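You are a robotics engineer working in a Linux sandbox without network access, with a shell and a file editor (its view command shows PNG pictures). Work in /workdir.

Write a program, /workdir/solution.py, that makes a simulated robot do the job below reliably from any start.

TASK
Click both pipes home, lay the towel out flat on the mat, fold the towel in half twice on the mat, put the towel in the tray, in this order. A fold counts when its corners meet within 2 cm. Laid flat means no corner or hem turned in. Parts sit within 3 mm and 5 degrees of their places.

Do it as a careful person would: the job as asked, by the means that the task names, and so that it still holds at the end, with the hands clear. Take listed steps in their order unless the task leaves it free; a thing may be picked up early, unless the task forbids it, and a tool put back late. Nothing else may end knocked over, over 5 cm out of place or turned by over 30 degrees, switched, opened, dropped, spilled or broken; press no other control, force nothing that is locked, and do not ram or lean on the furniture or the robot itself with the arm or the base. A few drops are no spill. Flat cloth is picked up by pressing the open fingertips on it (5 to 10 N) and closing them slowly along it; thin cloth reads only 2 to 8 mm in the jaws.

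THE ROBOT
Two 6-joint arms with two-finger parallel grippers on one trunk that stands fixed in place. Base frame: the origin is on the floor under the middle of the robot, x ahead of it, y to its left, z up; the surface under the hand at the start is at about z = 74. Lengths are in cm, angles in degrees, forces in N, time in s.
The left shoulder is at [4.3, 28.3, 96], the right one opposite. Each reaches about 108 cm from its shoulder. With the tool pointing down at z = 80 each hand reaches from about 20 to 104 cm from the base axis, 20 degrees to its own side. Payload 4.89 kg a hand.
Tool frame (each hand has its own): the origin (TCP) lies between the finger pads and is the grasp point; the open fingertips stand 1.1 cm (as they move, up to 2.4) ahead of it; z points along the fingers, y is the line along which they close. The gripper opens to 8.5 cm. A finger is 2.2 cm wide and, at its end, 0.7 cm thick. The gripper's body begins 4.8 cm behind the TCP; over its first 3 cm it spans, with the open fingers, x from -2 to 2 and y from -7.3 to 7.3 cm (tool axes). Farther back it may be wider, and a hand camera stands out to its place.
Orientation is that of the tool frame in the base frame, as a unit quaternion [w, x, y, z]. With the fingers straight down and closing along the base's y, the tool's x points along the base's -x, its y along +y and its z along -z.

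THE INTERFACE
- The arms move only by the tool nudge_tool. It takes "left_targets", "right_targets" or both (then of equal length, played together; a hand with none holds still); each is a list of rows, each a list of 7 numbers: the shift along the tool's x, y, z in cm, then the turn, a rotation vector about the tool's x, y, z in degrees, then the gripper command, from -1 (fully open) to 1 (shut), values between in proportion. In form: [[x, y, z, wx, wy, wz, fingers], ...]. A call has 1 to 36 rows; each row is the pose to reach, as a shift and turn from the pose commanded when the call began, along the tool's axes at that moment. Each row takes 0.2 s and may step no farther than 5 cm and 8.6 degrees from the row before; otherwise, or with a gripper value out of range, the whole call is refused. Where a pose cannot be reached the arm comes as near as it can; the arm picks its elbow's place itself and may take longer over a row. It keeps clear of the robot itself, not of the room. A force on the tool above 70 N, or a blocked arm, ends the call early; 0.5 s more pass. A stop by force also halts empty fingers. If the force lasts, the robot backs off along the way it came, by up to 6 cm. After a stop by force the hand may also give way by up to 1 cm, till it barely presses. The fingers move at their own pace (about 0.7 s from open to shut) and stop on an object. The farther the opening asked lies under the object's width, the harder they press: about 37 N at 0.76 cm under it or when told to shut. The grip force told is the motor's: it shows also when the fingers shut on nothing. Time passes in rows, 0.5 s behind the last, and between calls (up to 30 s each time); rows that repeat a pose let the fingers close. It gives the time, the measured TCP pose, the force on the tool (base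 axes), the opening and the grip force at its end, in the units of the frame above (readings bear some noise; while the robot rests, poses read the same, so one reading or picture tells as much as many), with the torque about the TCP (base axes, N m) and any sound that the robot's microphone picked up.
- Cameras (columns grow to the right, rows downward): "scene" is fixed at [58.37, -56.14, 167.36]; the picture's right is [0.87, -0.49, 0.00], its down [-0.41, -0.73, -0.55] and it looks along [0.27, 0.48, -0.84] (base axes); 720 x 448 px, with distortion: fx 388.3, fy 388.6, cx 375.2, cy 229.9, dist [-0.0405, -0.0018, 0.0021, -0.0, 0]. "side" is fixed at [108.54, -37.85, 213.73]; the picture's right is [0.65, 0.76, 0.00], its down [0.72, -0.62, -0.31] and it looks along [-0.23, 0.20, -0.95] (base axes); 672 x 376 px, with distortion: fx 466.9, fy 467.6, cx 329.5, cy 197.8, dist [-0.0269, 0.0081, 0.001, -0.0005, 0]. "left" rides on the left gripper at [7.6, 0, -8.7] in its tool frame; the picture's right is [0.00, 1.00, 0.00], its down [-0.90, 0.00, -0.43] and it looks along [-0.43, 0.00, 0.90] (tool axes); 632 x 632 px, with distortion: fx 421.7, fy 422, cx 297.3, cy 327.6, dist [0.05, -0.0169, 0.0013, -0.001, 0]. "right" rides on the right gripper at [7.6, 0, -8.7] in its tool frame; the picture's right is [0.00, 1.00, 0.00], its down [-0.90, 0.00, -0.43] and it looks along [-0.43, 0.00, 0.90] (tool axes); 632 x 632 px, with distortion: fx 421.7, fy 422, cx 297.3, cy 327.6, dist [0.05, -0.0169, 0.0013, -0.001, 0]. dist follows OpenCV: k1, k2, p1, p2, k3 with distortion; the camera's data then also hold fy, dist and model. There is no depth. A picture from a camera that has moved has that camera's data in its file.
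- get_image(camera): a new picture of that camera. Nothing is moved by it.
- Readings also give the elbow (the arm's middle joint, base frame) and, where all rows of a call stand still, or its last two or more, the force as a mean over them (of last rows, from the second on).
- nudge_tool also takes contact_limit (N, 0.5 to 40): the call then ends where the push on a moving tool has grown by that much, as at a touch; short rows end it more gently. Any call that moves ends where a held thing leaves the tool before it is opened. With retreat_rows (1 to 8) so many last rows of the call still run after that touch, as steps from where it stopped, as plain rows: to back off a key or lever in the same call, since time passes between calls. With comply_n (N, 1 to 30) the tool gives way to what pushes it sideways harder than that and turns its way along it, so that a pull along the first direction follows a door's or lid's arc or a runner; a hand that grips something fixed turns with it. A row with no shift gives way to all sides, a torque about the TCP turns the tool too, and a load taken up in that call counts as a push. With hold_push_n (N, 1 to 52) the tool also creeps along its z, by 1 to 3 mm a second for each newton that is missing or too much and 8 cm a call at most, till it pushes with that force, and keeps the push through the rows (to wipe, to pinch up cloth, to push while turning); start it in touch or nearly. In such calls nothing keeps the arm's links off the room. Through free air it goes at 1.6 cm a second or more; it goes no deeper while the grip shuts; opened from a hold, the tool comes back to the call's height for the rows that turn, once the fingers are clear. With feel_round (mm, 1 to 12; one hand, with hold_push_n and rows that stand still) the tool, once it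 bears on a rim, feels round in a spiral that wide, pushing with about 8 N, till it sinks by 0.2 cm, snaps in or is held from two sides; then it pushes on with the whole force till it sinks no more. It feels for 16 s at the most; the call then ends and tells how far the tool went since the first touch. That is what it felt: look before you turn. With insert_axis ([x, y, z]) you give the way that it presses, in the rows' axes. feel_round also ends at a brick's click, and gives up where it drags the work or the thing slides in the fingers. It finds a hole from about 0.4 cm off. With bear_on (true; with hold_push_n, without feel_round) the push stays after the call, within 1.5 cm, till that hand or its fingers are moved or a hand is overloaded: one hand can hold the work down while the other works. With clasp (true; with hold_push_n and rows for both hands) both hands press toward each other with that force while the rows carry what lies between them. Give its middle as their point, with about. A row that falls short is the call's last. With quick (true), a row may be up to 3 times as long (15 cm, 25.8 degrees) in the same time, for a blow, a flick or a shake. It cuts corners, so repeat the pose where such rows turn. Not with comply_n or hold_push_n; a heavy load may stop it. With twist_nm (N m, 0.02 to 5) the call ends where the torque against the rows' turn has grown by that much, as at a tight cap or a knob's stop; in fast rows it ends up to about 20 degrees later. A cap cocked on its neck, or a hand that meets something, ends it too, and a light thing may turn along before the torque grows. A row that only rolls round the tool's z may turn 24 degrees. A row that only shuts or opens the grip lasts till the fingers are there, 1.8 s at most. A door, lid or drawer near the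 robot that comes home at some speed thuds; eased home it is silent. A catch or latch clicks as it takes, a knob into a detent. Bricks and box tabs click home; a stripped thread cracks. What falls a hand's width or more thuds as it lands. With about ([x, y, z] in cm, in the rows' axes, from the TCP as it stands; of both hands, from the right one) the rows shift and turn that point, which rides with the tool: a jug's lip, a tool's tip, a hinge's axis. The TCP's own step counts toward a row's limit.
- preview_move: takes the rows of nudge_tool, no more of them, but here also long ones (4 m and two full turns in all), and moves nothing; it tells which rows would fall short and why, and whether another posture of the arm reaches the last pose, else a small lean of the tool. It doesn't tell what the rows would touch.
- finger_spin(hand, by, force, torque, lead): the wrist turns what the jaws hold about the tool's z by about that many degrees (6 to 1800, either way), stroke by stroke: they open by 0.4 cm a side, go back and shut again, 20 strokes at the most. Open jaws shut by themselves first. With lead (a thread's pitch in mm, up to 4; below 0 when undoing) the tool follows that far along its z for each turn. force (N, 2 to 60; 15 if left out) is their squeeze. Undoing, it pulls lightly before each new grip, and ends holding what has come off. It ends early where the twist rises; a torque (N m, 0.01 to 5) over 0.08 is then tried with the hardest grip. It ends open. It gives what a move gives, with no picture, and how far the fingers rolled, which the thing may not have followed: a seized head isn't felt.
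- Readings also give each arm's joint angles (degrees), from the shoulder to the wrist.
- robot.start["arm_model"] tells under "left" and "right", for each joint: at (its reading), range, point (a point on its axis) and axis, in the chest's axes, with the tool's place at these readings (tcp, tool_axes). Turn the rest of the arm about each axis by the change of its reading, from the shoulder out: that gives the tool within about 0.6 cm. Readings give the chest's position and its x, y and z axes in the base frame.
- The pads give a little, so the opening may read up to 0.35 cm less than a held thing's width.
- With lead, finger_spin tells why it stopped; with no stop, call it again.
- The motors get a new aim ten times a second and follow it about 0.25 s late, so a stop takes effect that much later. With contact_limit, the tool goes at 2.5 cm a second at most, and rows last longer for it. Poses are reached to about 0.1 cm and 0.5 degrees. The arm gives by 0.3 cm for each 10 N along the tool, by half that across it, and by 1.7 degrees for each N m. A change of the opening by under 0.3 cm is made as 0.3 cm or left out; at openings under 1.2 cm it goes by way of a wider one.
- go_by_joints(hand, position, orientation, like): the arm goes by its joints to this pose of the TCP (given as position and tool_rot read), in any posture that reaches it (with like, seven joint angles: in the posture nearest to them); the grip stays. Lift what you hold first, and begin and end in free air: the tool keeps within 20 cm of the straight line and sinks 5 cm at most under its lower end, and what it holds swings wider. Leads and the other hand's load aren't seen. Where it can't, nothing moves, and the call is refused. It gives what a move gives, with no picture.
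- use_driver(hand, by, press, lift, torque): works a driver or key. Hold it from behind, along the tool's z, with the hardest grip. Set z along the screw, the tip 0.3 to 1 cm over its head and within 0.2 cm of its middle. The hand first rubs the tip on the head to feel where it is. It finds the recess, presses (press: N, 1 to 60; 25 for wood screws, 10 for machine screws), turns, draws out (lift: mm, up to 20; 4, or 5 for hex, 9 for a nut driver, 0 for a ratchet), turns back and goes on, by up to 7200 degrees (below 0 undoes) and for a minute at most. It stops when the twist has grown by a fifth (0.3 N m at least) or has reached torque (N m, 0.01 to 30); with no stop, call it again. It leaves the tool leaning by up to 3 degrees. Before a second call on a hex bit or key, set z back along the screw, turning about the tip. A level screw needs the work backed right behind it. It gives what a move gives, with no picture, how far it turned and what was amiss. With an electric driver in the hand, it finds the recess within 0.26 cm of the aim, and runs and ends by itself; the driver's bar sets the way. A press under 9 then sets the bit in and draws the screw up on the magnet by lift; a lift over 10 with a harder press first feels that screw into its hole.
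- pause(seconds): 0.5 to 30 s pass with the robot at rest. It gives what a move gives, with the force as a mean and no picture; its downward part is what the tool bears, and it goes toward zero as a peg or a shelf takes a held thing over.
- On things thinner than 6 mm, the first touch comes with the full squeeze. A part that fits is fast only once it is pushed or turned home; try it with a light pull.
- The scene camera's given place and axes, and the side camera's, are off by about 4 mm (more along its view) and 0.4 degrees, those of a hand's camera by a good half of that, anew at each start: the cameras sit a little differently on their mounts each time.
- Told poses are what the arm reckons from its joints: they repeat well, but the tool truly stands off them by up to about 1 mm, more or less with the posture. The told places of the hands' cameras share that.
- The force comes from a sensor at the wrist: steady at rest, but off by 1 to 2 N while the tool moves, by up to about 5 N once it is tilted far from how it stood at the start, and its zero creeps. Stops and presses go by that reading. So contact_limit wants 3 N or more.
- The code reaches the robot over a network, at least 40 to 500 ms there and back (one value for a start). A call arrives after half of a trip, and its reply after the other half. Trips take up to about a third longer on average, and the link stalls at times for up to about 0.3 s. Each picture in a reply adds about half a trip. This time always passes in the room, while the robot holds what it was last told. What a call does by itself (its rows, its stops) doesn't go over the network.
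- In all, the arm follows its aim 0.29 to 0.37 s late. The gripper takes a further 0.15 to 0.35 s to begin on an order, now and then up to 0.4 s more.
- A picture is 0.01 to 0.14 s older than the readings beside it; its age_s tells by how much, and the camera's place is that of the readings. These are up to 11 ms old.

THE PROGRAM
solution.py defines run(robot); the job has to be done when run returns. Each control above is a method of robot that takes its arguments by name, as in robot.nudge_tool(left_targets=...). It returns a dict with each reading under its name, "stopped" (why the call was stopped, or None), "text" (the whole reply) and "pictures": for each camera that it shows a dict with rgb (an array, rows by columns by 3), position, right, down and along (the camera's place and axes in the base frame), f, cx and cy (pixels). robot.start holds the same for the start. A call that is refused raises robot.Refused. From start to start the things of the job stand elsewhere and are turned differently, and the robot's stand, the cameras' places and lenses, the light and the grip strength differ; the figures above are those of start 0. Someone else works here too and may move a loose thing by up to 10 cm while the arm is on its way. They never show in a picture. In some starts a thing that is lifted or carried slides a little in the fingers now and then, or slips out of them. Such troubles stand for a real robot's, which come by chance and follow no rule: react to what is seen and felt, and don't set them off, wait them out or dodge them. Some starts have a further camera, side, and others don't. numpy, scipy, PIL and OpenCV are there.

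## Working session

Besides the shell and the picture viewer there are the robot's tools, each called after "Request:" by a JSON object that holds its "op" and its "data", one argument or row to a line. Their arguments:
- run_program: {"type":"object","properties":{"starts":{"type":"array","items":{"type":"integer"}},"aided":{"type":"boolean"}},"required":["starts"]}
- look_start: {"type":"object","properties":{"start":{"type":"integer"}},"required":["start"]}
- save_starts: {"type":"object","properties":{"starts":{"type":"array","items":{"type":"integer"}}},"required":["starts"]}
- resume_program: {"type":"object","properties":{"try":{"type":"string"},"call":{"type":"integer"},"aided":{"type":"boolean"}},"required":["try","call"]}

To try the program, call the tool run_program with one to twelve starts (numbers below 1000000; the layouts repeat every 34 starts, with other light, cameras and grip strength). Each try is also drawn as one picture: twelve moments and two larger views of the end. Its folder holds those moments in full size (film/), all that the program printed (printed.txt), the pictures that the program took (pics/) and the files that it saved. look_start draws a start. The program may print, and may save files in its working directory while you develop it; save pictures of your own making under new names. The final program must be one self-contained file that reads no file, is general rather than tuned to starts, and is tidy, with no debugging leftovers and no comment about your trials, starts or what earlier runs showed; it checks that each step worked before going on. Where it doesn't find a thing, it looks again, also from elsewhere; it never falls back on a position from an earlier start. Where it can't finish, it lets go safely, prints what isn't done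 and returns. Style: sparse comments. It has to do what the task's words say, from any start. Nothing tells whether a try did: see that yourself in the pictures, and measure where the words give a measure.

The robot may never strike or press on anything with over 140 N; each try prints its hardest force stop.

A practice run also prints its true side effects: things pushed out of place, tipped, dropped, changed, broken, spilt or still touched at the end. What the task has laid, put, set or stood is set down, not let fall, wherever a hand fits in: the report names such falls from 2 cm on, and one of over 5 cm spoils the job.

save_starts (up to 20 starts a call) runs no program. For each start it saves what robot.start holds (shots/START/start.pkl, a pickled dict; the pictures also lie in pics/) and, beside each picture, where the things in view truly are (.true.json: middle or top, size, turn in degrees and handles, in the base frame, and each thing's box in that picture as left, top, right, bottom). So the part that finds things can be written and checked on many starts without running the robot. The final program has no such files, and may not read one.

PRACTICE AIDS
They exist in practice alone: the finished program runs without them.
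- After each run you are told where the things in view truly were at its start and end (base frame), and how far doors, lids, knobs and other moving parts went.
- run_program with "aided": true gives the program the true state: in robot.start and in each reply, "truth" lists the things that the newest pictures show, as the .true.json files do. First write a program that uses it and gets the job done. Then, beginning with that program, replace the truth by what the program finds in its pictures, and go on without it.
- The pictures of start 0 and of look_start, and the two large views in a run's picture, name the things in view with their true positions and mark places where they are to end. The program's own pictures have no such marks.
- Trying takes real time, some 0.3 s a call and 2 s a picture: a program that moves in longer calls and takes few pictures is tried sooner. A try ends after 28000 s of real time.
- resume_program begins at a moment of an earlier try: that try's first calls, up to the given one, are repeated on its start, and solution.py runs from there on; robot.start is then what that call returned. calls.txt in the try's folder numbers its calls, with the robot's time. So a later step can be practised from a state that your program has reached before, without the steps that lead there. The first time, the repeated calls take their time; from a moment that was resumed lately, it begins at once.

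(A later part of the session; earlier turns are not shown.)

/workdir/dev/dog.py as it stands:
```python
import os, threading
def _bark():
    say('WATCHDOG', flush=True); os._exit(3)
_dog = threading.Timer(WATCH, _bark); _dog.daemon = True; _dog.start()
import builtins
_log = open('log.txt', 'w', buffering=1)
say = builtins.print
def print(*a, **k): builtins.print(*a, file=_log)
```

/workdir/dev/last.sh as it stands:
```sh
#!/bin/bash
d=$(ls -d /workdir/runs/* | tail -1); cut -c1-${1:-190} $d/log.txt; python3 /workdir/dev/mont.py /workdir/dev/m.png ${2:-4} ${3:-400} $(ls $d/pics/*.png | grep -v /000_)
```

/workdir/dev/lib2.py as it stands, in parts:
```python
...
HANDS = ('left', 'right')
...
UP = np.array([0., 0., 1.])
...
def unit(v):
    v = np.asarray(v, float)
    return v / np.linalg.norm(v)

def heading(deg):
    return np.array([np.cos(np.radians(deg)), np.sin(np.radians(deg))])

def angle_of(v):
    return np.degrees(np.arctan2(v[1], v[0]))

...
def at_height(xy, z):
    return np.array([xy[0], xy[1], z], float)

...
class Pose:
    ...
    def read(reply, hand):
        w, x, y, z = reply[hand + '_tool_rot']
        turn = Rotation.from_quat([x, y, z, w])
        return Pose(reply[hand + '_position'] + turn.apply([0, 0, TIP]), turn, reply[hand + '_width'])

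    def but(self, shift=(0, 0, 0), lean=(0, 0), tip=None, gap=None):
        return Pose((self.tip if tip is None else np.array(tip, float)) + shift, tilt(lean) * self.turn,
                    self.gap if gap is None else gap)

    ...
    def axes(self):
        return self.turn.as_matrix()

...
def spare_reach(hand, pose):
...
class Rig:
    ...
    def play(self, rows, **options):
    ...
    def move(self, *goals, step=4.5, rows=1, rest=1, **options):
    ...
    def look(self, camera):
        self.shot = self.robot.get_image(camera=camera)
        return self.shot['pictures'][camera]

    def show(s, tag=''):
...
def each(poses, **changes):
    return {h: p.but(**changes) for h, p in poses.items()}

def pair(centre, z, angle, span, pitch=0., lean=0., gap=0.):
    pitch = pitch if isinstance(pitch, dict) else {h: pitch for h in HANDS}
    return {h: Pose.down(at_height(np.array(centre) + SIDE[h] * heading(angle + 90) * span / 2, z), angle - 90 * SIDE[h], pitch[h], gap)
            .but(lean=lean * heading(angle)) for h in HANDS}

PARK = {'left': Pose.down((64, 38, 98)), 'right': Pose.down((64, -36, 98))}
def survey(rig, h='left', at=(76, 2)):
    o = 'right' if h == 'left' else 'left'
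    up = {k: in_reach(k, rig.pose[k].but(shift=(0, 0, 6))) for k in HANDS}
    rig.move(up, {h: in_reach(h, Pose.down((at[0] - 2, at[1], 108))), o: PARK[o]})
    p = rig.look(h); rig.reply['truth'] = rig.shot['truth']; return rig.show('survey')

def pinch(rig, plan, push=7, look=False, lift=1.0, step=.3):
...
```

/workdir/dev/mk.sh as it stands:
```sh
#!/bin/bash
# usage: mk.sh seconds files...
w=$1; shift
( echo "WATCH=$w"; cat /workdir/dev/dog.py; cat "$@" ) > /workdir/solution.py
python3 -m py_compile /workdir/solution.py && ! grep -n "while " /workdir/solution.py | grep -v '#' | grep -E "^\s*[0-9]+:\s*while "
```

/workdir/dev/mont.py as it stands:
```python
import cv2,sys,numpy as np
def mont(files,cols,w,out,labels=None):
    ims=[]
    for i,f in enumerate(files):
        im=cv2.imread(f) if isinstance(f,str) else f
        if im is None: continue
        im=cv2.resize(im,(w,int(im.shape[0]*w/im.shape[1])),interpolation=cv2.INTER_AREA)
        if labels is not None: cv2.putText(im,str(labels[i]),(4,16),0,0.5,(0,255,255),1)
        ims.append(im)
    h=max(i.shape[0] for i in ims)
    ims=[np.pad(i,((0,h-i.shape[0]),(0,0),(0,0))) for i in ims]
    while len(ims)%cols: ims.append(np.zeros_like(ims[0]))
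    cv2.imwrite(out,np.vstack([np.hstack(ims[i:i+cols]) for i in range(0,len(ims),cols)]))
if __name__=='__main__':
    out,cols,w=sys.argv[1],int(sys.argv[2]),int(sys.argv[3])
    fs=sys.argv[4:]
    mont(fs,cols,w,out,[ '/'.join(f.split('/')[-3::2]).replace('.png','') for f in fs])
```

View /workdir/dev/m.png

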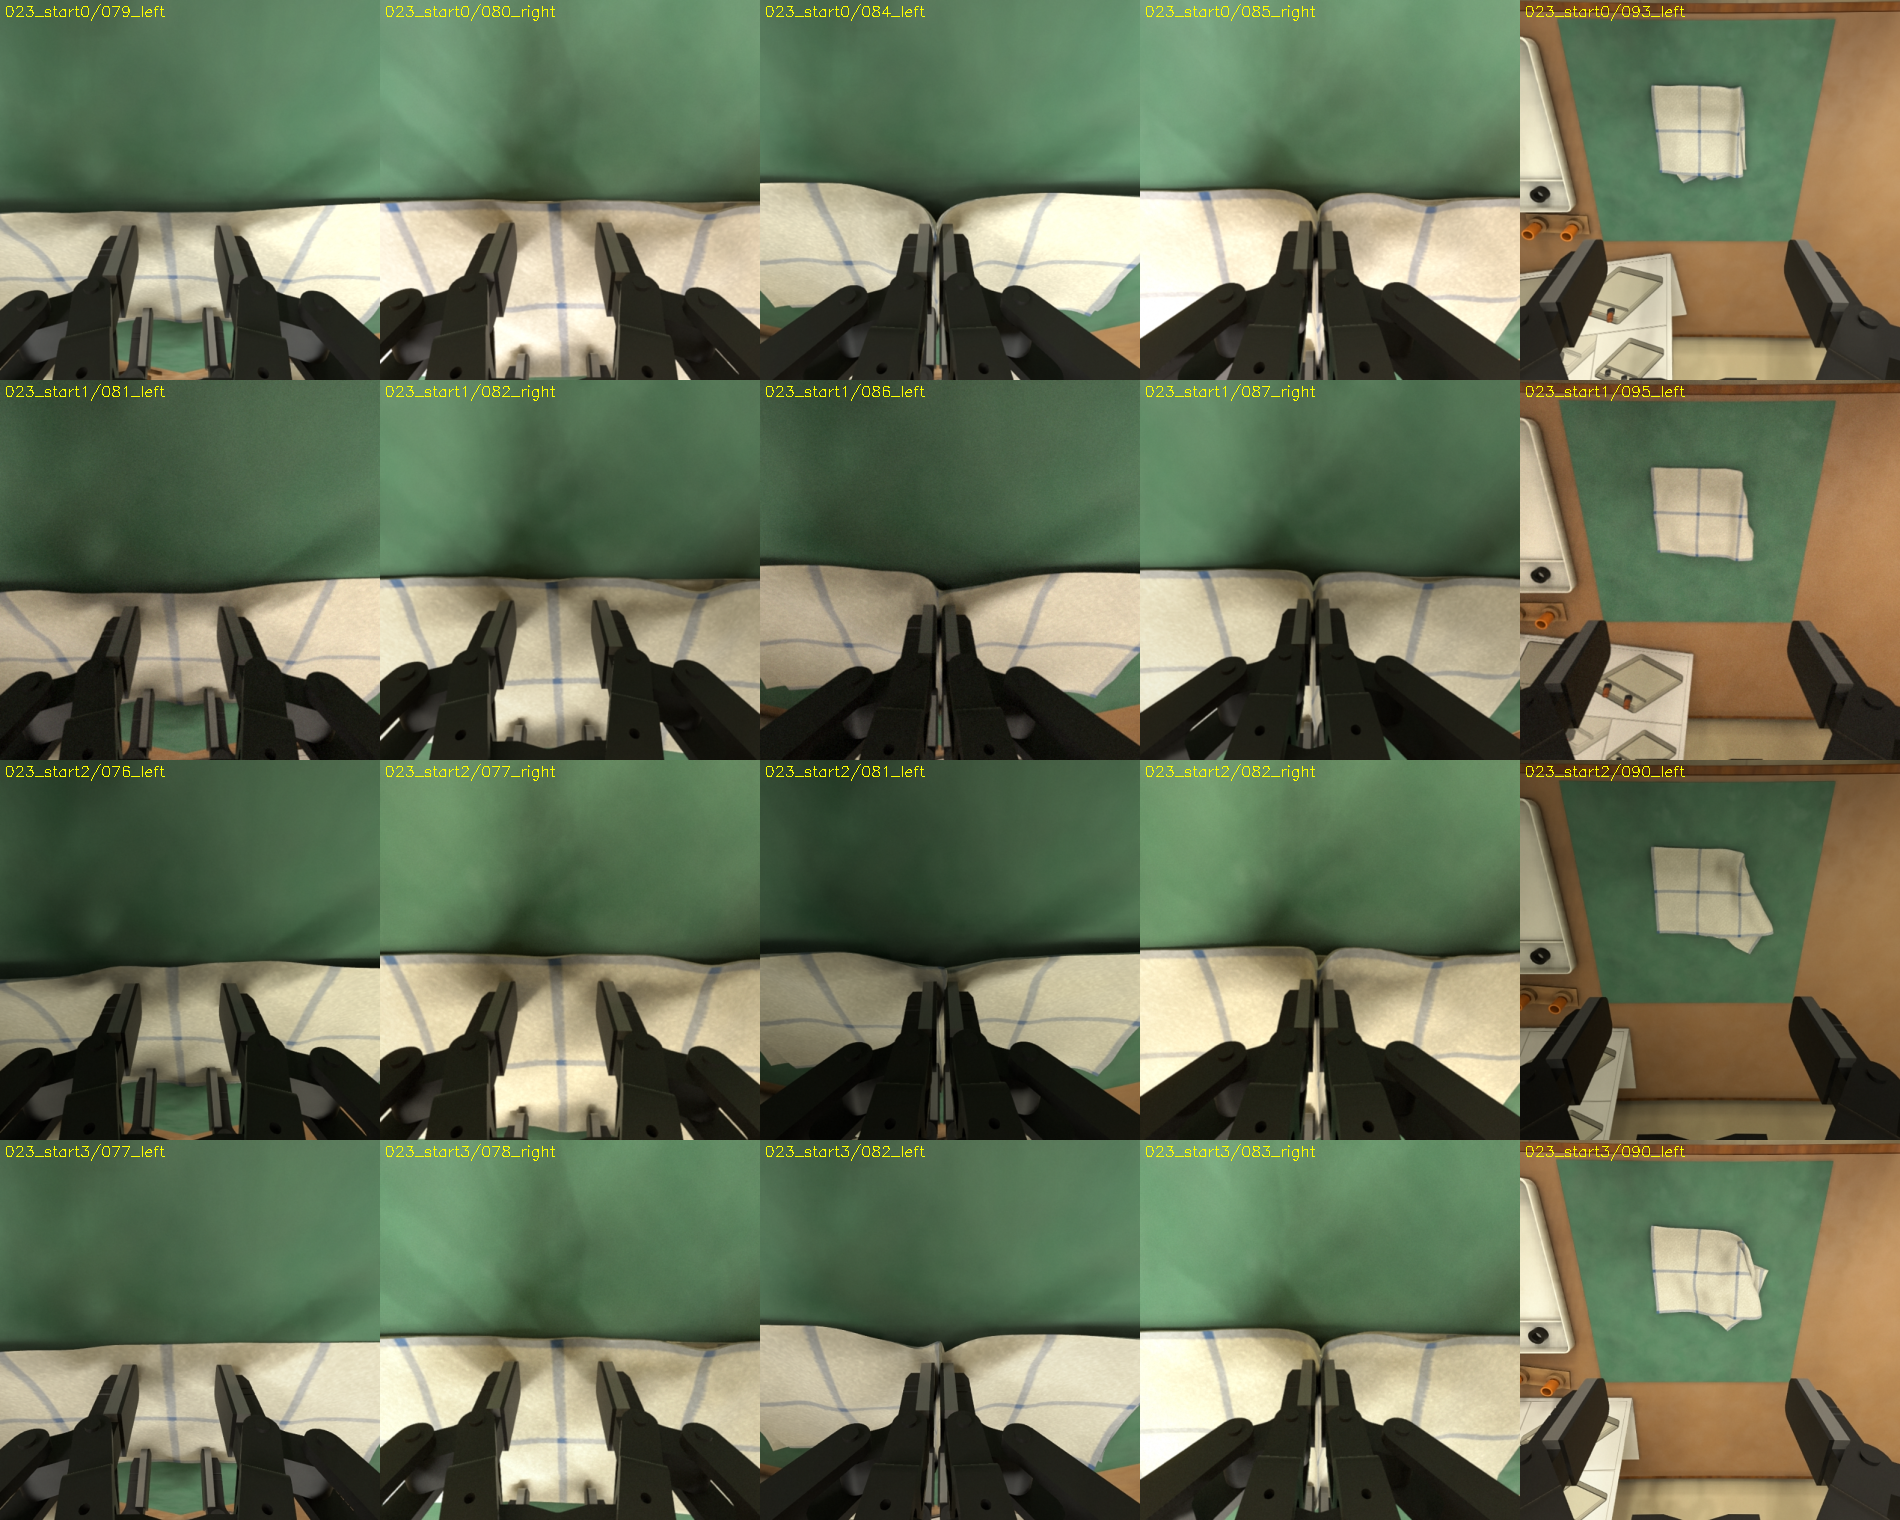

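```bash
cd /workdir && for s in 0 1 2 3; do grep get_image runs/023_start$s/calls.txt | tail -6 | head -1; done; cat > dev/e21.py <<'EOF'
def state(rig):
    return np.array([x for x in rig.reply['truth'] if x['name']=='towel'][0]['own_corners'])
def run(robot):
    rig = Rig(robot)
    def go(*ws,**k): rig.move(*ws,**k); return rig.show()
    C=rig.show()[:,:2]; c=np.array([77.5,1.7])
    a=(C[0]+C[3])/2; b=(C[1]+C[2])/2
    v=unit(a-b); u=np.array([v[1],-v[0]])
    centre=(a+b)/2-u*7.2
    G=6
    B=angle_of(v); pitch={'left':20,'right':5}
    rig.move(pair(centre,92,B/2,24,10,0,G))
    pinch(rig,pair(centre,74.5,B,10,pitch,0,G),look=True,push=10)
    span=np.linalg.norm(rig.pose['left'].tip-rig.pose['right'].tip)
    go(each(rig.pose,shift=(0,0,4)),pair(centre,88,B,span,pitch,15),pair(c+(8,0),88,0,span,pitch,15),step=2,rest=2)
    u=heading(0)
    go(pair(c+5*u,85,0,span,pitch,15),pair(c-4*u,77.8,0,span,pitch,35),pair(c-7*u,76,0,span,pitch,45),step=2)
    go(pair(c-7*u,76,0,span,pitch,45,2.6),rest=2)
    go(pair(c-11*u,78.5,0,span,pitch,45,2.6),pair(c-11*u,84,0,span+10,pitch,20,2.6))
    C=survey(rig); say('fold2',np.round(C-C.mean(0),1).tolist())
EOF
dev/mk.sh 600 dev/lib2.py dev/e21.py
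```

```text
57 107.7 s get_image
57 121.7 s get_image
54 112.0 s get_image
54 134.3 s get_image
```

Request:
{"op": "resume_program", "data": {
  "try": "023_start2",
  "call": 54,
  "aided": true
}}

```text
start 2: the program ran to its end; ended at 147 s after 16 calls; force stops 0; side effects: none; picture: runs/024_start2/film.png
truly, at the start (base frame, cm): overflow pipe middle [96.7, -25.8, 76.6], turned 174.0 degrees; overflow pipe middle [96.0, -32.8, 76.6], turned 174.0 degrees; towel middle [77.6, 34.7, 75.7], its own corners [[74.4, 43.0, 74.1], [81.9, 38.4, 74.1], [79.9, 20.9, 74.5], [66.4, 36.3, 74.2]], 32% lying open; mat top [79.0, 1.7, 74.3], turned -90.0 degrees; wet tray top [73.1, -32.8, 74.4], turned -90.0 degrees
truly, at the end (base frame, cm): overflow pipe middle [96.7, -25.8, 76.6], turned 174.0 degrees; overflow pipe middle [96.0, -32.8, 76.6], turned 174.0 degrees; towel middle [75.3, 1.1, 74.9], its own corners [[81.9, -6.6, 75.6], [80.9, -5.8, 74.4], [82.4, -5.8, 74.4], [82.4, -5.5, 75.5]], 26% lying open; mat top [79.0, 1.7, 74.3], turned -90.0 degrees; wet tray top [73.1, -32.8, 74.4], turned -90.0 degrees; tray middle [76.0, -32.8, 75.4], turned -90.0 degrees; pipe holder middle [96.3, -29.3, 74.8], turned -96.0 degrees
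fold2 [[0.0, -0.7, 0.6], [-1.0, 0.1, -0.6], [0.5, 0.1, -0.6], [0.5, 0.4, 0.5]]
```

```bash
cd /workdir; dev/last.sh 200 5 380
```

```text
 t 112.0 | l [74.06, 2.06, 108.05] F[-0.2, 0.1, -0.1] w8.53 | r [63.88, -36.05, 97.99] F[-0.2, 0.0, -0.6] w8.53 
      TOWEL [[92.1, 7.5, 75.7], [71.7, -12.6, 74.7], [70.5, -12.9, 74.8], [91.4, 7.5, 75.1]] top 75.9 open 0.51 D [28.7, 1.2, 29.2, 0.9, 29.7, 28.1]
pressed t 122.0 | l [73.04, 6.15, 74.22] F[-1.5, 0.6, 9.9] w6.11 | r [79.84, -0.99, 74.15] F[-1.1, -0.2, 9.0] w6.01 
      TOWEL [[92.1, 7.5, 75.7], [71.7, -12.6, 74.7], [70.4, -12.9, 74.8], [91.5, 7.5, 75.1]] top 75.9 open 0.51 D [28.7, 1.3, 29.4, 0.8, 29.8, 28.2]
   miss left [-0.01 -0.02 -0.48]
   miss right [-0.11 -0.   -0.65]
pinched t 131.5 | l [73.01, 6.11, 75.62] F[0.7, -0.7, -0.2] w0.31 | r [79.81, -0.96, 75.36] F[-0.9, 0.7, -0.4] w0.4 
      TOWEL [[90.2, 5.0, 75.4], [74.8, -10.4, 74.7], [74.0, -10.9, 74.8], [89.8, 5.3, 75.1]] top 77.7 open 0.41 D [21.8, 0.9, 22.6, 0.6, 22.7, 21.7]
 t 135.9 | l [85.52, 6.7, 87.88] F[-0.1, -1.0, 0.5] w0.31 | r [85.53, -3.2, 88.07] F[0.2, 1.4, 0.0] w0.4 
      TOWEL [[87.2, -7.2, 77.0], [84.2, -6.1, 76.8], [85.4, -6.2, 76.3], [87.0, -5.9, 76.4]] top 90.3 open 0.07 D [3.2, 1.3, 1.6, 1.4, 2.2, 2.8]
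 t 139.2 | l [70.47, 6.66, 76.06] F[0.7, -0.3, 0.9] w0.31 | r [70.55, -3.29, 76.03] F[0.6, 2.4, 0.7] w0.4 
      TOWEL [[82.0, -6.8, 75.5], [80.9, -6.0, 74.4], [82.3, -6.0, 74.4], [82.3, -5.6, 75.5]] top 77.6 open 0.24 D [1.7, 1.4, 1.2, 1.2, 1.4, 1.8]
 t 141.0 | l [70.48, 6.66, 76.05] F[0.4, 0.2, 1.1] w2.64 | r [70.55, -3.28, 76.02] F[0.7, 1.8, 0.7] w2.6 
      TOWEL [[81.9, -6.6, 75.6], [80.9, -5.8, 74.4], [82.4, -5.8, 74.4], [82.4, -5.5, 75.5]] top 77.4 open 0.25 D [1.8, 1.5, 1.1, 1.2, 1.5, 1.9]
 t 143.2 | l [66.5, 11.64, 84.03] F[0.3, -0.4, -0.1] w2.64 | r [66.6, -8.27, 84.01] F[0.7, 1.3, 0.0] w2.6 
      TOWEL [[81.9, -6.6, 75.6], [80.9, -5.8, 74.4], [82.4, -5.8, 74.4], [82.4, -5.5, 75.5]] top 76.9 open 0.26 D [1.8, 1.5, 1.1, 1.2, 1.5, 1.9]
survey t 147.2 | l [74.11, 2.03, 107.97] F[-0.4, 0.0, 0.2] w8.53 | r [64.16, -36.08, 98.12] F[0.2, 0.0, -0.6] w8.53 
      TOWEL [[81.9, -6.6, 75.6], [80.9, -5.8, 74.4], [82.4, -5.8, 74.4], [82.4, -5.5, 75.5]] top 76.9 open 0.26 D [1.8, 1.5, 1.1, 1.2, 1.5, 1.9]
```

View /workdir/dev/m.png

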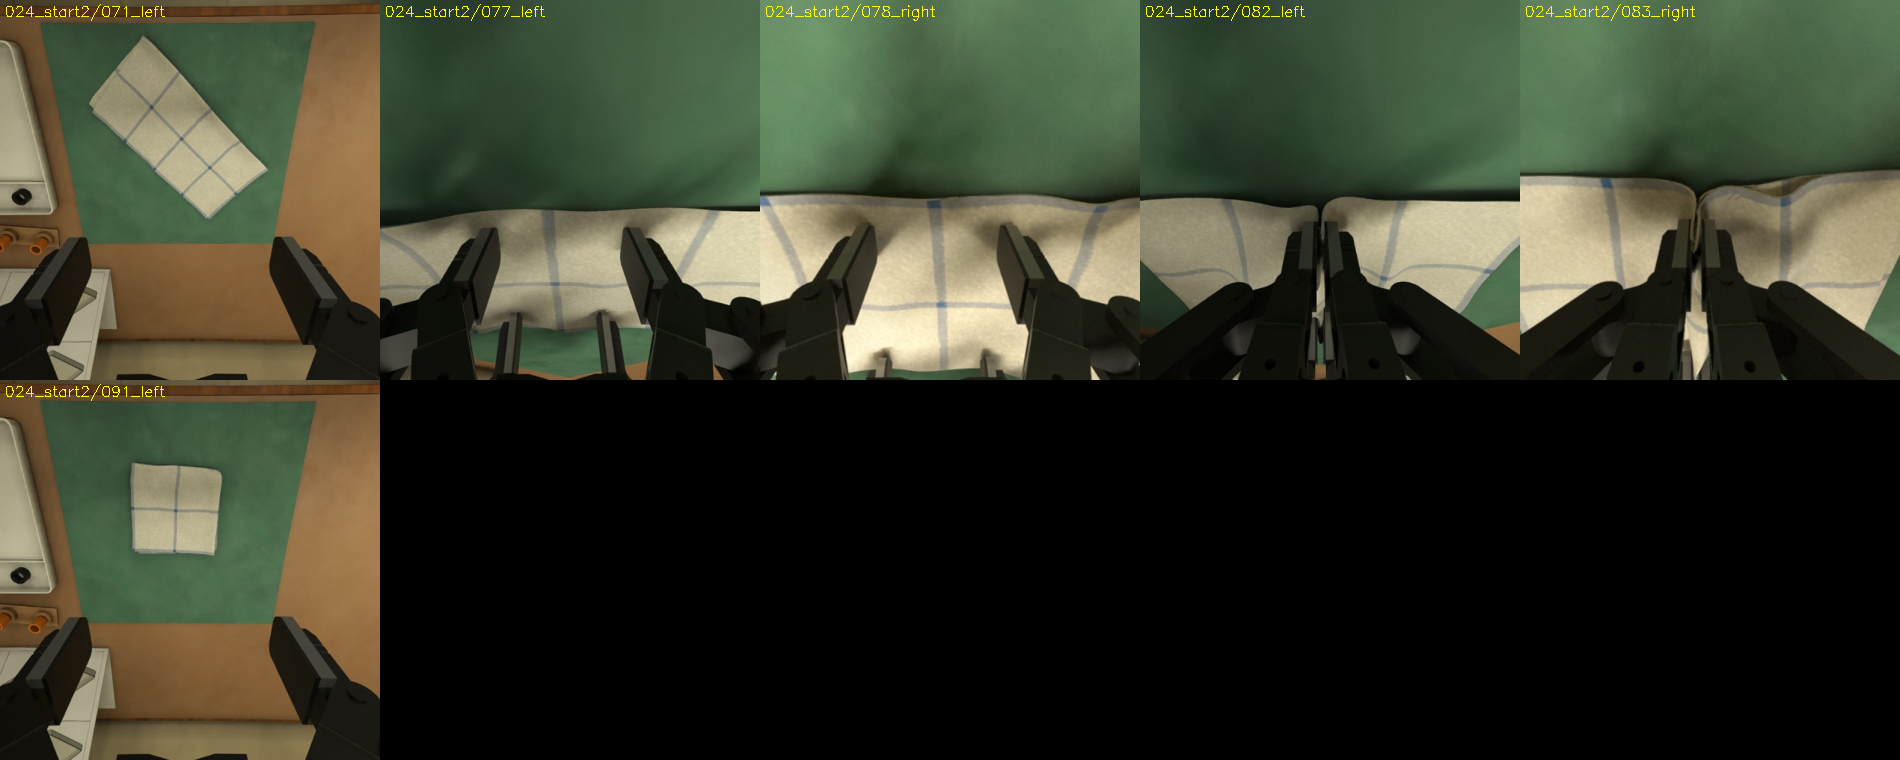

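```bash
cd /workdir && cat > /tmp/r.py <<'EOF'
exec(open('/workdir/dev/lib2.py').read())
for pl,pr in ((20,5),(30,-5),(35,-10),(40,-15)):
  for (x,z,lean) in ((79,92,15),(79,92,30),(77,88,20),(77,88,30),(70,78,25),(67,76,30),(67,76,0)):
    P=pair((x,-32.8),z,0,9,{'left':pl,'right':pr},lean)
    print(pl,pr,x,z,lean,[round(spare_reach(h,P[h]),1) for h in HANDS], np.round(P['left'].axes[:,2],2), np.round(P['right'].axes[:,2],2))
EOF
python3 /tmp/r.py; cat runs/024_start2/calls.txt | tail -3
```

```text
20 5 79 92 15 [np.float64(-0.1), np.float64(23.3)] [ 0.24 -0.34 -0.91] [ 0.26  0.09 -0.96]
20 5 79 92 30 [np.float64(3.9), np.float64(30.2)] [ 0.47 -0.34 -0.81] [ 0.5   0.09 -0.86]
20 5 77 88 20 [np.float64(3.4), np.float64(28.8)] [ 0.32 -0.34 -0.88] [ 0.34  0.09 -0.94]
20 5 77 88 30 [np.float64(5.8), np.float64(33.2)] [ 0.47 -0.34 -0.81] [ 0.5   0.09 -0.86]
20 5 70 78 25 [np.float64(10.1), np.float64(39.7)] [ 0.4  -0.34 -0.85] [ 0.42  0.09 -0.9 ]
20 5 67 76 30 [np.float64(12.8), np.float64(44.6)] [ 0.47 -0.34 -0.81] [ 0.5   0.09 -0.86]
20 5 67 76 0 [np.float64(6.1), np.float64(31.7)] [ 0.   -0.34 -0.94] [ 0.    0.09 -1.  ]
30 -5 79 92 15 [np.float64(2.4), np.float64(23.0)] [ 0.22 -0.5  -0.84] [ 0.26 -0.09 -0.96]
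30 -5 79 92 30 [np.float64(6.0), np.float64(29.8)] [ 0.43 -0.5  -0.75] [ 0.5  -0.09 -0.86]
30 -5 77 88 20 [np.float64(5.7), np.float64(28.5)] [ 0.3  -0.5  -0.81] [ 0.34 -0.09 -0.94]
30 -5 77 88 30 [np.float64(7.8), np.float64(32.7)] [ 0.43 -0.5  -0.75] [ 0.5  -0.09 -0.86]
30 -5 70 78 25 [np.float64(12.1), np.float64(39.1)] [ 0.37 -0.5  -0.78] [ 0.42 -0.09 -0.9 ]
30 -5 67 76 30 [np.float64(14.6), np.float64(43.9)] [ 0.43 -0.5  -0.75] [ 0.5  -0.09 -0.86]
30 -5 67 76 0 [np.float64(8.8), np.float64(31.4)] [ 0.   -0.5  -0.87] [-0.   -0.09 -1.  ]
35 -10 79 92 15 [np.float64(3.4), np.float64(22.8)] [ 0.21 -0.57 -0.79] [ 0.25 -0.17 -0.95]
35 -10 79 92 30 [np.float64(6.7), np.float64(29.4)] [ 0.41 -0.57 -0.71] [ 0.49 -0.17 -0.85]
35 -10 77 88 20 [np.float64(6.6), np.float64(28.1)] [ 0.28 -0.57 -0.77] [ 0.34 -0.17 -0.93]
35 -10 77 88 30 [np.float64(8.5), np.float64(32.3)] [ 0.41 -0.57 -0.71] [ 0.49 -0.17 -0.85]
35 -10 70 78 25 [np.float64(12.8), np.float64(38.6)] [ 0.35 -0.57 -0.74] [ 0.42 -0.17 -0.89]
35 -10 67 76 30 [np.float64(15.3), np.float64(43.3)] [ 0.41 -0.57 -0.71] [ 0.49 -0.17 -0.85]
35 -10 67 76 0 [np.float64(10.0), np.float64(31.1)] [ 0.   -0.57 -0.82] [-0.   -0.17 -0.98]
40 -15 79 92 15 [np.float64(4.3), np.float64(22.5)] [ 0.2  -0.64 -0.74] [ 0.25 -0.26 -0.93]
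40 -15 79 92 30 [np.float64(7.3), np.float64(28.9)] [ 0.38 -0.64 -0.66] [ 0.48 -0.26 -0.84]
40 -15 77 88 20 [np.float64(7.3), np.float64(27.7)] [ 0.26 -0.64 -0.72] [ 0.33 -0.26 -0.91]
40 -15 77 88 30 [np.float64(9.0), np.float64(31.7)] [ 0.38 -0.64 -0.66] [ 0.48 -0.26 -0.84]
40 -15 70 78 25 [np.float64(13.2), np.float64(38.0)] [ 0.32 -0.64 -0.69] [ 0.41 -0.26 -0.88]
40 -15 67 76 30 [np.float64(15.6), np.float64(42.5)] [ 0.38 -0.64 -0.66] [ 0.48 -0.26 -0.84]
40 -15 67 76 0 [np.float64(10.9), np.float64(30.8)] [ 0.   -0.64 -0.77] [-0.   -0.26 -0.97]
68 143.2 s nudge_tool
69 147.2 s nudge_tool
70 147.4 s get_image
```

```bash
cd /workdir && cat > dev/e22.py <<'EOF'
def K(p): return np.array([[p['f'],0,p['cx']],[0,p.get('fy',p['f']),p['cy']],[0,0,1.]])
def back(p,uv,z):
    n=cv2.undistortPoints(np.array(uv,float).reshape(-1,1,2),K(p),np.array(p['dist'],float)).reshape(-1,2)
    d=n[:,:1]*np.array(p['right'])+n[:,1:]*np.array(p['down'])+np.array(p['along'])
    return np.array(p['position'])+d*((z-p['position'][2])/d[:,2])[:,None]
def outline(p,at,z=74.9):
    im=cv2.GaussianBlur(p['rgb'].astype(np.float32),(0,0),1)+4
    r=np.log(im[...,0]/im[...,1]); m0=np.median(r[60:330,130:180])
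    n,lab=cv2.connectedComponents((r>m0+.25).astype(np.uint8))
    best=None
    for c in cv2.findContours((r>m0+.25).astype(np.uint8),cv2.RETR_LIST,cv2.CHAIN_APPROX_NONE)[0]:
        if len(c)<200 or len(c)>900: continue
        P=back(p,c[:,0],z)[:,:2]
        if best is None or np.linalg.norm(P.mean(0)-at)<np.linalg.norm(best.mean(0)-at): best=P
    return best
def run(robot):
    rig = Rig(robot)
    def go(*ws,**k): rig.move(*ws,**k); return rig.show()
    C=rig.show()[:,:2]; c=np.array([77.5,1.7])
    a=(C[0]+C[3])/2; b=(C[1]+C[2])/2
    v=unit(a-b); u=np.array([v[1],-v[0]])
    centre=(a+b)/2-u*7.2
    G=5.2
    B=angle_of(v); pitch={'left':20,'right':5}
    rig.move(pair(centre,88,B,16,10,0,G))
    pinch(rig,pair(centre,74.5,B,10,pitch,0,G),look=False,push=10,step=.4)
    span=np.linalg.norm(rig.pose['left'].tip-rig.pose['right'].tip)
    go(each(rig.pose,shift=(0,0,4)),pair(centre,88,B,span,pitch,15),pair(c+(8,0),88,0,span,pitch,15),step=2,rest=2)
    u=heading(0)
    go(pair(c+5*u,85,0,span,pitch,15),pair(c-4*u,77.8,0,span,pitch,35),pair(c-7*u,76,0,span,pitch,45),step=2)
    go(pair(c-7*u,76,0,span,pitch,45,2.6),rest=2)
    go(pair(c-11*u,78.5,0,span,pitch,45,2.6),pair(c-11*u,84,0,span+10,pitch,20,2.6))
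    C=survey(rig); say('fold2',np.round(C-C.mean(0),1).tolist())
    P=outline(rig.shot['pictures']['left'],(76,1))
    y0=(P[:,1].min()+P[:,1].max())/2
    xs=[P[np.abs(P[:,1]-y0-s*4.5)<1][:,0].min() for s in (1,-1)]
    print('spine',y0,xs)
    A=np.degrees(np.arctan2(xs[1]-xs[0],9)); u=heading(A); m=np.array([np.mean(xs),y0])
    G=3.2; L=2.2; pitch={'left':15,'right':10}
    plan=pair(m+(L-G/2)*u,74.4,A,9.5,pitch,6,G)
    rig.move(each(plan,shift=(0,0,8)),each(plan,shift=(0,0,2)))
    rig.move(each(plan,shift=(0,0,-1)), step=.5, rest=0, contact_limit=4)
    down = np.mean([rig.pose[h].turn.inv().apply(-UP) for h in plan], 0).tolist()
    rig.move(dict(rig.pose), rows=3, rest=0, hold_push_n=5, insert_axis=down); rig.show('pressed')
    rig.look('left'); rig.look('right')
    P=dict(rig.pose)
    rig.play({h:[P[h].but(gap=g,shift=at_height(u*(G-max(g,.6))/2,0)) for g in (2.8,2.4,2.0,1.6,1.3,0,0,0)] for h in HANDS},hold_push_n=5,insert_axis=down)
    go(each(rig.pose,shift=(0,0,1.3)),step=1)
    rig.look('left'); rig.look('right')
    span=9.5
    go(each(rig.pose,shift=(3,0,4)),pair(m+11*u,88,A,span,pitch,15),pair(m+11*u,92,A,span,pitch,20),step=2)
    pitch={'left':25,'right':0}; t=np.array([73.1,-32.8]); u=heading(0)
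    go(pair(t+6*u,92,0,span,pitch,22),step=2.5,rest=3)
    go(pair(t+6*u,87,0,span,pitch,22),pair(t+4*u,84.5,0,span,pitch,22),pair(t-3*u,78,0,span,pitch,28),pair(t-6*u,76,0,span,pitch,32),step=2)
    rig.look('right')
    go(pair(t-6*u,76,0,span,pitch,32,2.6),rest=2)
    go(pair(t-8.5*u,80,0,span,pitch,32,2.6),pair(t-9*u,86,0,span+10,pitch,20,2.6))
    rig.move({'left':PARK['left'].but(shift=(0,-25,0)),'right':Pose.down((72,-33,98))}); rig.look('right'); rig.reply['truth']=rig.shot['truth']
    C=rig.show('end'); say('end',np.round(C-C.mean(0),1).tolist())
EOF
dev/mk.sh 900 dev/lib2.py dev/e22.py
```

```text
(no output)
```

Request:
{"op": "resume_program", "data": {
  "try": "023_start2",
  "call": 54,
  "aided": true
}}

```text
start 2: the program ran to its end; ended at 177 s after 29 calls; force stops 0; side effects: none; picture: runs/025_start2/film.png
truly, at the start (base frame, cm): overflow pipe middle [96.7, -25.8, 76.6], turned 174.0 degrees; overflow pipe middle [96.0, -32.8, 76.6], turned 174.0 degrees; towel middle [77.6, 34.7, 75.7], its own corners [[74.4, 43.0, 74.1], [81.9, 38.4, 74.1], [79.9, 20.9, 74.5], [66.4, 36.3, 74.2]], 32% lying open; mat top [79.0, 1.7, 74.3], turned -90.0 degrees; wet tray top [73.1, -32.8, 74.4], turned -90.0 degrees
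truly, at the end (base frame, cm): overflow pipe middle [96.7, -25.8, 76.6], turned 174.0 degrees; overflow pipe middle [96.0, -32.8, 76.6], turned 174.0 degrees; towel middle [72.6, -32.3, 75.3], its own corners [[80.2, -38.4, 74.8], [73.9, -39.3, 74.5], [75.0, -39.8, 74.6], [80.1, -37.0, 74.6]], 24% lying open; mat top [79.0, 1.7, 74.3], turned -90.0 degrees; wet tray top [73.1, -32.8, 74.4], turned -90.0 degrees; tray middle [76.0, -32.8, 75.4], turned -90.0 degrees; pipe holder middle [96.3, -29.3, 74.8], turned -96.0 degrees
fold2 [[3.5, 0.2, 0.4], [-3.9, -0.3, -0.3], [-2.8, -0.8, -0.3], [3.2, 0.8, 0.1]]
end [[2.9, 0.2, 0.2], [-3.4, -0.7, -0.1], [-2.3, -1.2, -0.0], [2.8, 1.6, -0.0]]
```

```bash
cd /workdir; dev/last.sh 170 4 440
```

```text
 t 112.0 | l [74.06, 2.05, 108.05] F[-0.2, 0.1, -0.1] w8.53 | r [63.93, -36.04, 97.99] F[-0.2, 0.0, -0.6] w8.53 
      TOWEL [[92.1, 7.5, 75.7], [71.7, -12.6, 74.7], [70.5, -12.9, 74.8], [91.4, 7.5, 75.1]] top 75.9 open 0.51 D [28.7, 1.2, 29.2, 0.9, 29.7, 28.1]
pressed t 121.5 | l [73.06, 6.16, 74.37] F[-1.4, 0.9, 9.3] w5.27 | r [79.84, -0.99, 74.3] F[-0.9, 0.8, 8.9] w5.27 
      TOWEL [[92.1, 7.5, 75.7], [71.7, -12.6, 74.7], [70.4, -12.9, 74.8], [91.4, 7.5, 75.1]] top 75.9 open 0.51 D [28.7, 1.3, 29.3, 0.9, 29.8, 28.1]
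   miss left [-0.02  0.04 -0.54]
   miss right [-0.13 -0.04 -0.62]
pinched t 129.8 | l [73.0, 6.12, 75.53] F[0.7, -0.6, -0.3] w0.99 | r [79.74, -1.02, 75.41] F[-0.3, 0.8, -0.1] w0.4 
      TOWEL [[90.6, 4.7, 75.5], [75.5, -11.0, 74.8], [74.6, -11.6, 74.9], [90.0, 4.8, 75.1]] top 77.3 open 0.42 D [21.8, 1.1, 22.5, 0.7, 22.8, 21.4]
 t 133.9 | l [85.43, 6.62, 88.02] F[-0.3, -0.7, 0.1] w0.96 | r [85.43, -3.2, 88.02] F[0.2, 0.4, 0.1] w0.4 
      TOWEL [[86.7, -6.5, 76.1], [82.0, -7.5, 77.6], [82.4, -7.8, 76.8], [86.2, -5.6, 76.0]] top 89.9 open 0.09 D [5.0, 0.9, 4.5, 1.0, 4.5, 4.9]
 t 137.1 | l [70.51, 6.67, 75.97] F[0.7, 0.1, 1.0] w0.96 | r [70.47, -3.21, 75.94] F[1.4, 1.7, 1.0] w0.4 
      TOWEL [[82.7, -6.4, 75.1], [75.3, -6.8, 74.4], [76.5, -7.3, 74.4], [82.5, -5.8, 74.8]] top 77.3 open 0.24 D [7.4, 1.3, 6.2, 0.7, 6.3, 7.3]
 t 139.1 | l [70.51, 6.66, 75.97] F[0.1, 0.5, 1.1] w2.57 | r [70.48, -3.22, 75.93] F[1.4, 1.5, 0.8] w2.6 
      TOWEL [[82.8, -6.3, 75.0], [75.4, -6.8, 74.4], [76.6, -7.3, 74.4], [82.6, -5.7, 74.8]] top 77.4 open 0.25 D [7.4, 1.3, 6.2, 0.7, 6.3, 7.3]
 t 141.4 | l [66.45, 11.67, 84.02] F[0.5, -0.3, -0.3] w2.57 | r [66.5, -8.2, 83.99] F[0.9, 0.6, 0.1] w2.6 
      TOWEL [[82.8, -6.3, 75.1], [75.4, -6.8, 74.4], [76.6, -7.3, 74.4], [82.6, -5.7, 74.8]] top 76.8 open 0.25 D [7.4, 1.3, 6.2, 0.7, 6.3, 7.3]
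survey t 145.4 | l [73.89, 1.99, 107.97] F[-0.5, 0.2, -0.1] w8.53 | r [63.96, -36.04, 97.94] F[0.0, -0.1, -0.7] w8.53 
      TOWEL [[82.8, -6.3, 75.1], [75.4, -6.8, 74.4], [76.6, -7.3, 74.4], [82.6, -5.7, 74.8]] top 76.8 open 0.25 D [7.4, 1.3, 6.2, 0.7, 6.3, 7.3]
spine 0.7349033361104356 [np.float64(68.86007515336406), np.float64(68.14310520869068)]
pressed t 152.9 | l [69.49, 5.48, 74.65] F[-1.7, 0.7, 4.8] w3.29 | r [68.8, -4.07, 74.65] F[0.2, 0.6, 4.7] w3.29 
      TOWEL [[82.8, -6.3, 75.0], [75.4, -6.8, 74.4], [76.6, -7.3, 74.5], [82.6, -5.7, 74.8]] top 76.1 open 0.25 D [7.4, 1.3, 6.2, 0.7, 6.3, 7.3]
   miss left [-0.02  0.03 -0.3 ]
 t 157.1 | l [70.76, 5.34, 75.87] F[0.4, -1.2, -0.6] w0.68 | r [70.03, -4.1, 75.95] F[0.7, 1.1, 0.0] w0.65 
      TOWEL [[82.9, -5.9, 75.0], [75.6, -6.7, 74.4], [76.9, -7.2, 74.4], [82.8, -5.4, 74.8]] top 77.5 open 0.23 D [7.4, 1.4, 6.2, 0.5, 6.2, 7.3]
 t 160.8 | l [79.91, 4.55, 92.03] F[0.3, -0.5, -0.3] w0.65 | r [79.13, -4.85, 91.82] F[0.3, 1.4, 0.3] w0.59 
      TOWEL [[81.8, -5.1, 79.5], [77.7, -6.8, 78.7], [78.2, -7.2, 78.3], [81.3, -4.4, 78.9]] top 93.6 open 0.07 D [4.5, 0.8, 4.2, 1.0, 4.3, 4.3]
 t 165.0 | l [79.03, -28.1, 91.91] F[0.7, -1.5, -0.4] w0.65 | r [79.15, -37.51, 91.94] F[-0.6, 2.5, 0.7] w0.59 
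      TOWEL [[81.7, -38.6, 80.1], [77.4, -40.1, 79.0], [77.9, -40.6, 78.8], [81.0, -37.2, 79.1]] top 93.6 open 0.07 D [4.7, 0.7, 4.6, 1.9, 4.5, 4.6]
 t 168.4 | l [67.04, -28.03, 75.98] F[1.1, -1.4, 0.5] w0.65 | r [67.13, -37.59, 75.94] F[0.2, 2.5, 0.4] w0.59 
      TOWEL [[79.9, -38.4, 75.4], [74.0, -39.3, 74.5], [75.1, -39.8, 74.5], [79.6, -37.0, 74.8]] top 77.6 open 0.23 D [6.0, 1.2, 5.3, 1.6, 5.1, 6.1]
 t 170.6 | l [67.07, -28.05, 75.99] F[0.6, 0.1, 0.8] w2.64 | r [67.15, -37.56, 75.97] F[0.6, 0.7, 0.0] w2.6 
      TOWEL [[80.2, -38.4, 74.7], [73.9, -39.3, 74.5], [75.0, -39.8, 74.6], [80.1, -37.0, 74.6]] top 77.4 open 0.24 D [6.4, 1.2, 5.8, 1.4, 5.4, 6.6]
 t 172.5 | l [64.03, -23.01, 85.93] F[0.9, -0.6, 0.1] w2.64 | r [64.16, -42.57, 85.96] F[0.0, 0.2, -0.1] w2.6 
      TOWEL [[80.2, -38.4, 74.8], [73.9, -39.3, 74.5], [75.0, -39.8, 74.6], [80.1, -37.0, 74.6]] top 77.4 open 0.24 D [6.4, 1.2, 5.8, 1.4, 5.4, 6.6]
end t 176.3 | l [64.08, 12.96, 98.08] F[-0.1, -0.7, 0.3] w8.53 | r [72.03, -32.96, 97.86] F[-0.3, 0.0, -0.3] w8.49 
      TOWEL [[80.2, -38.4, 74.8], [73.9, -39.3, 74.5], [75.0, -39.8, 74.6], [80.1, -37.0, 74.6]] top 77.4 open 0.24 D [6.4, 1.2, 5.8, 1.4, 5.4, 6.6]
```

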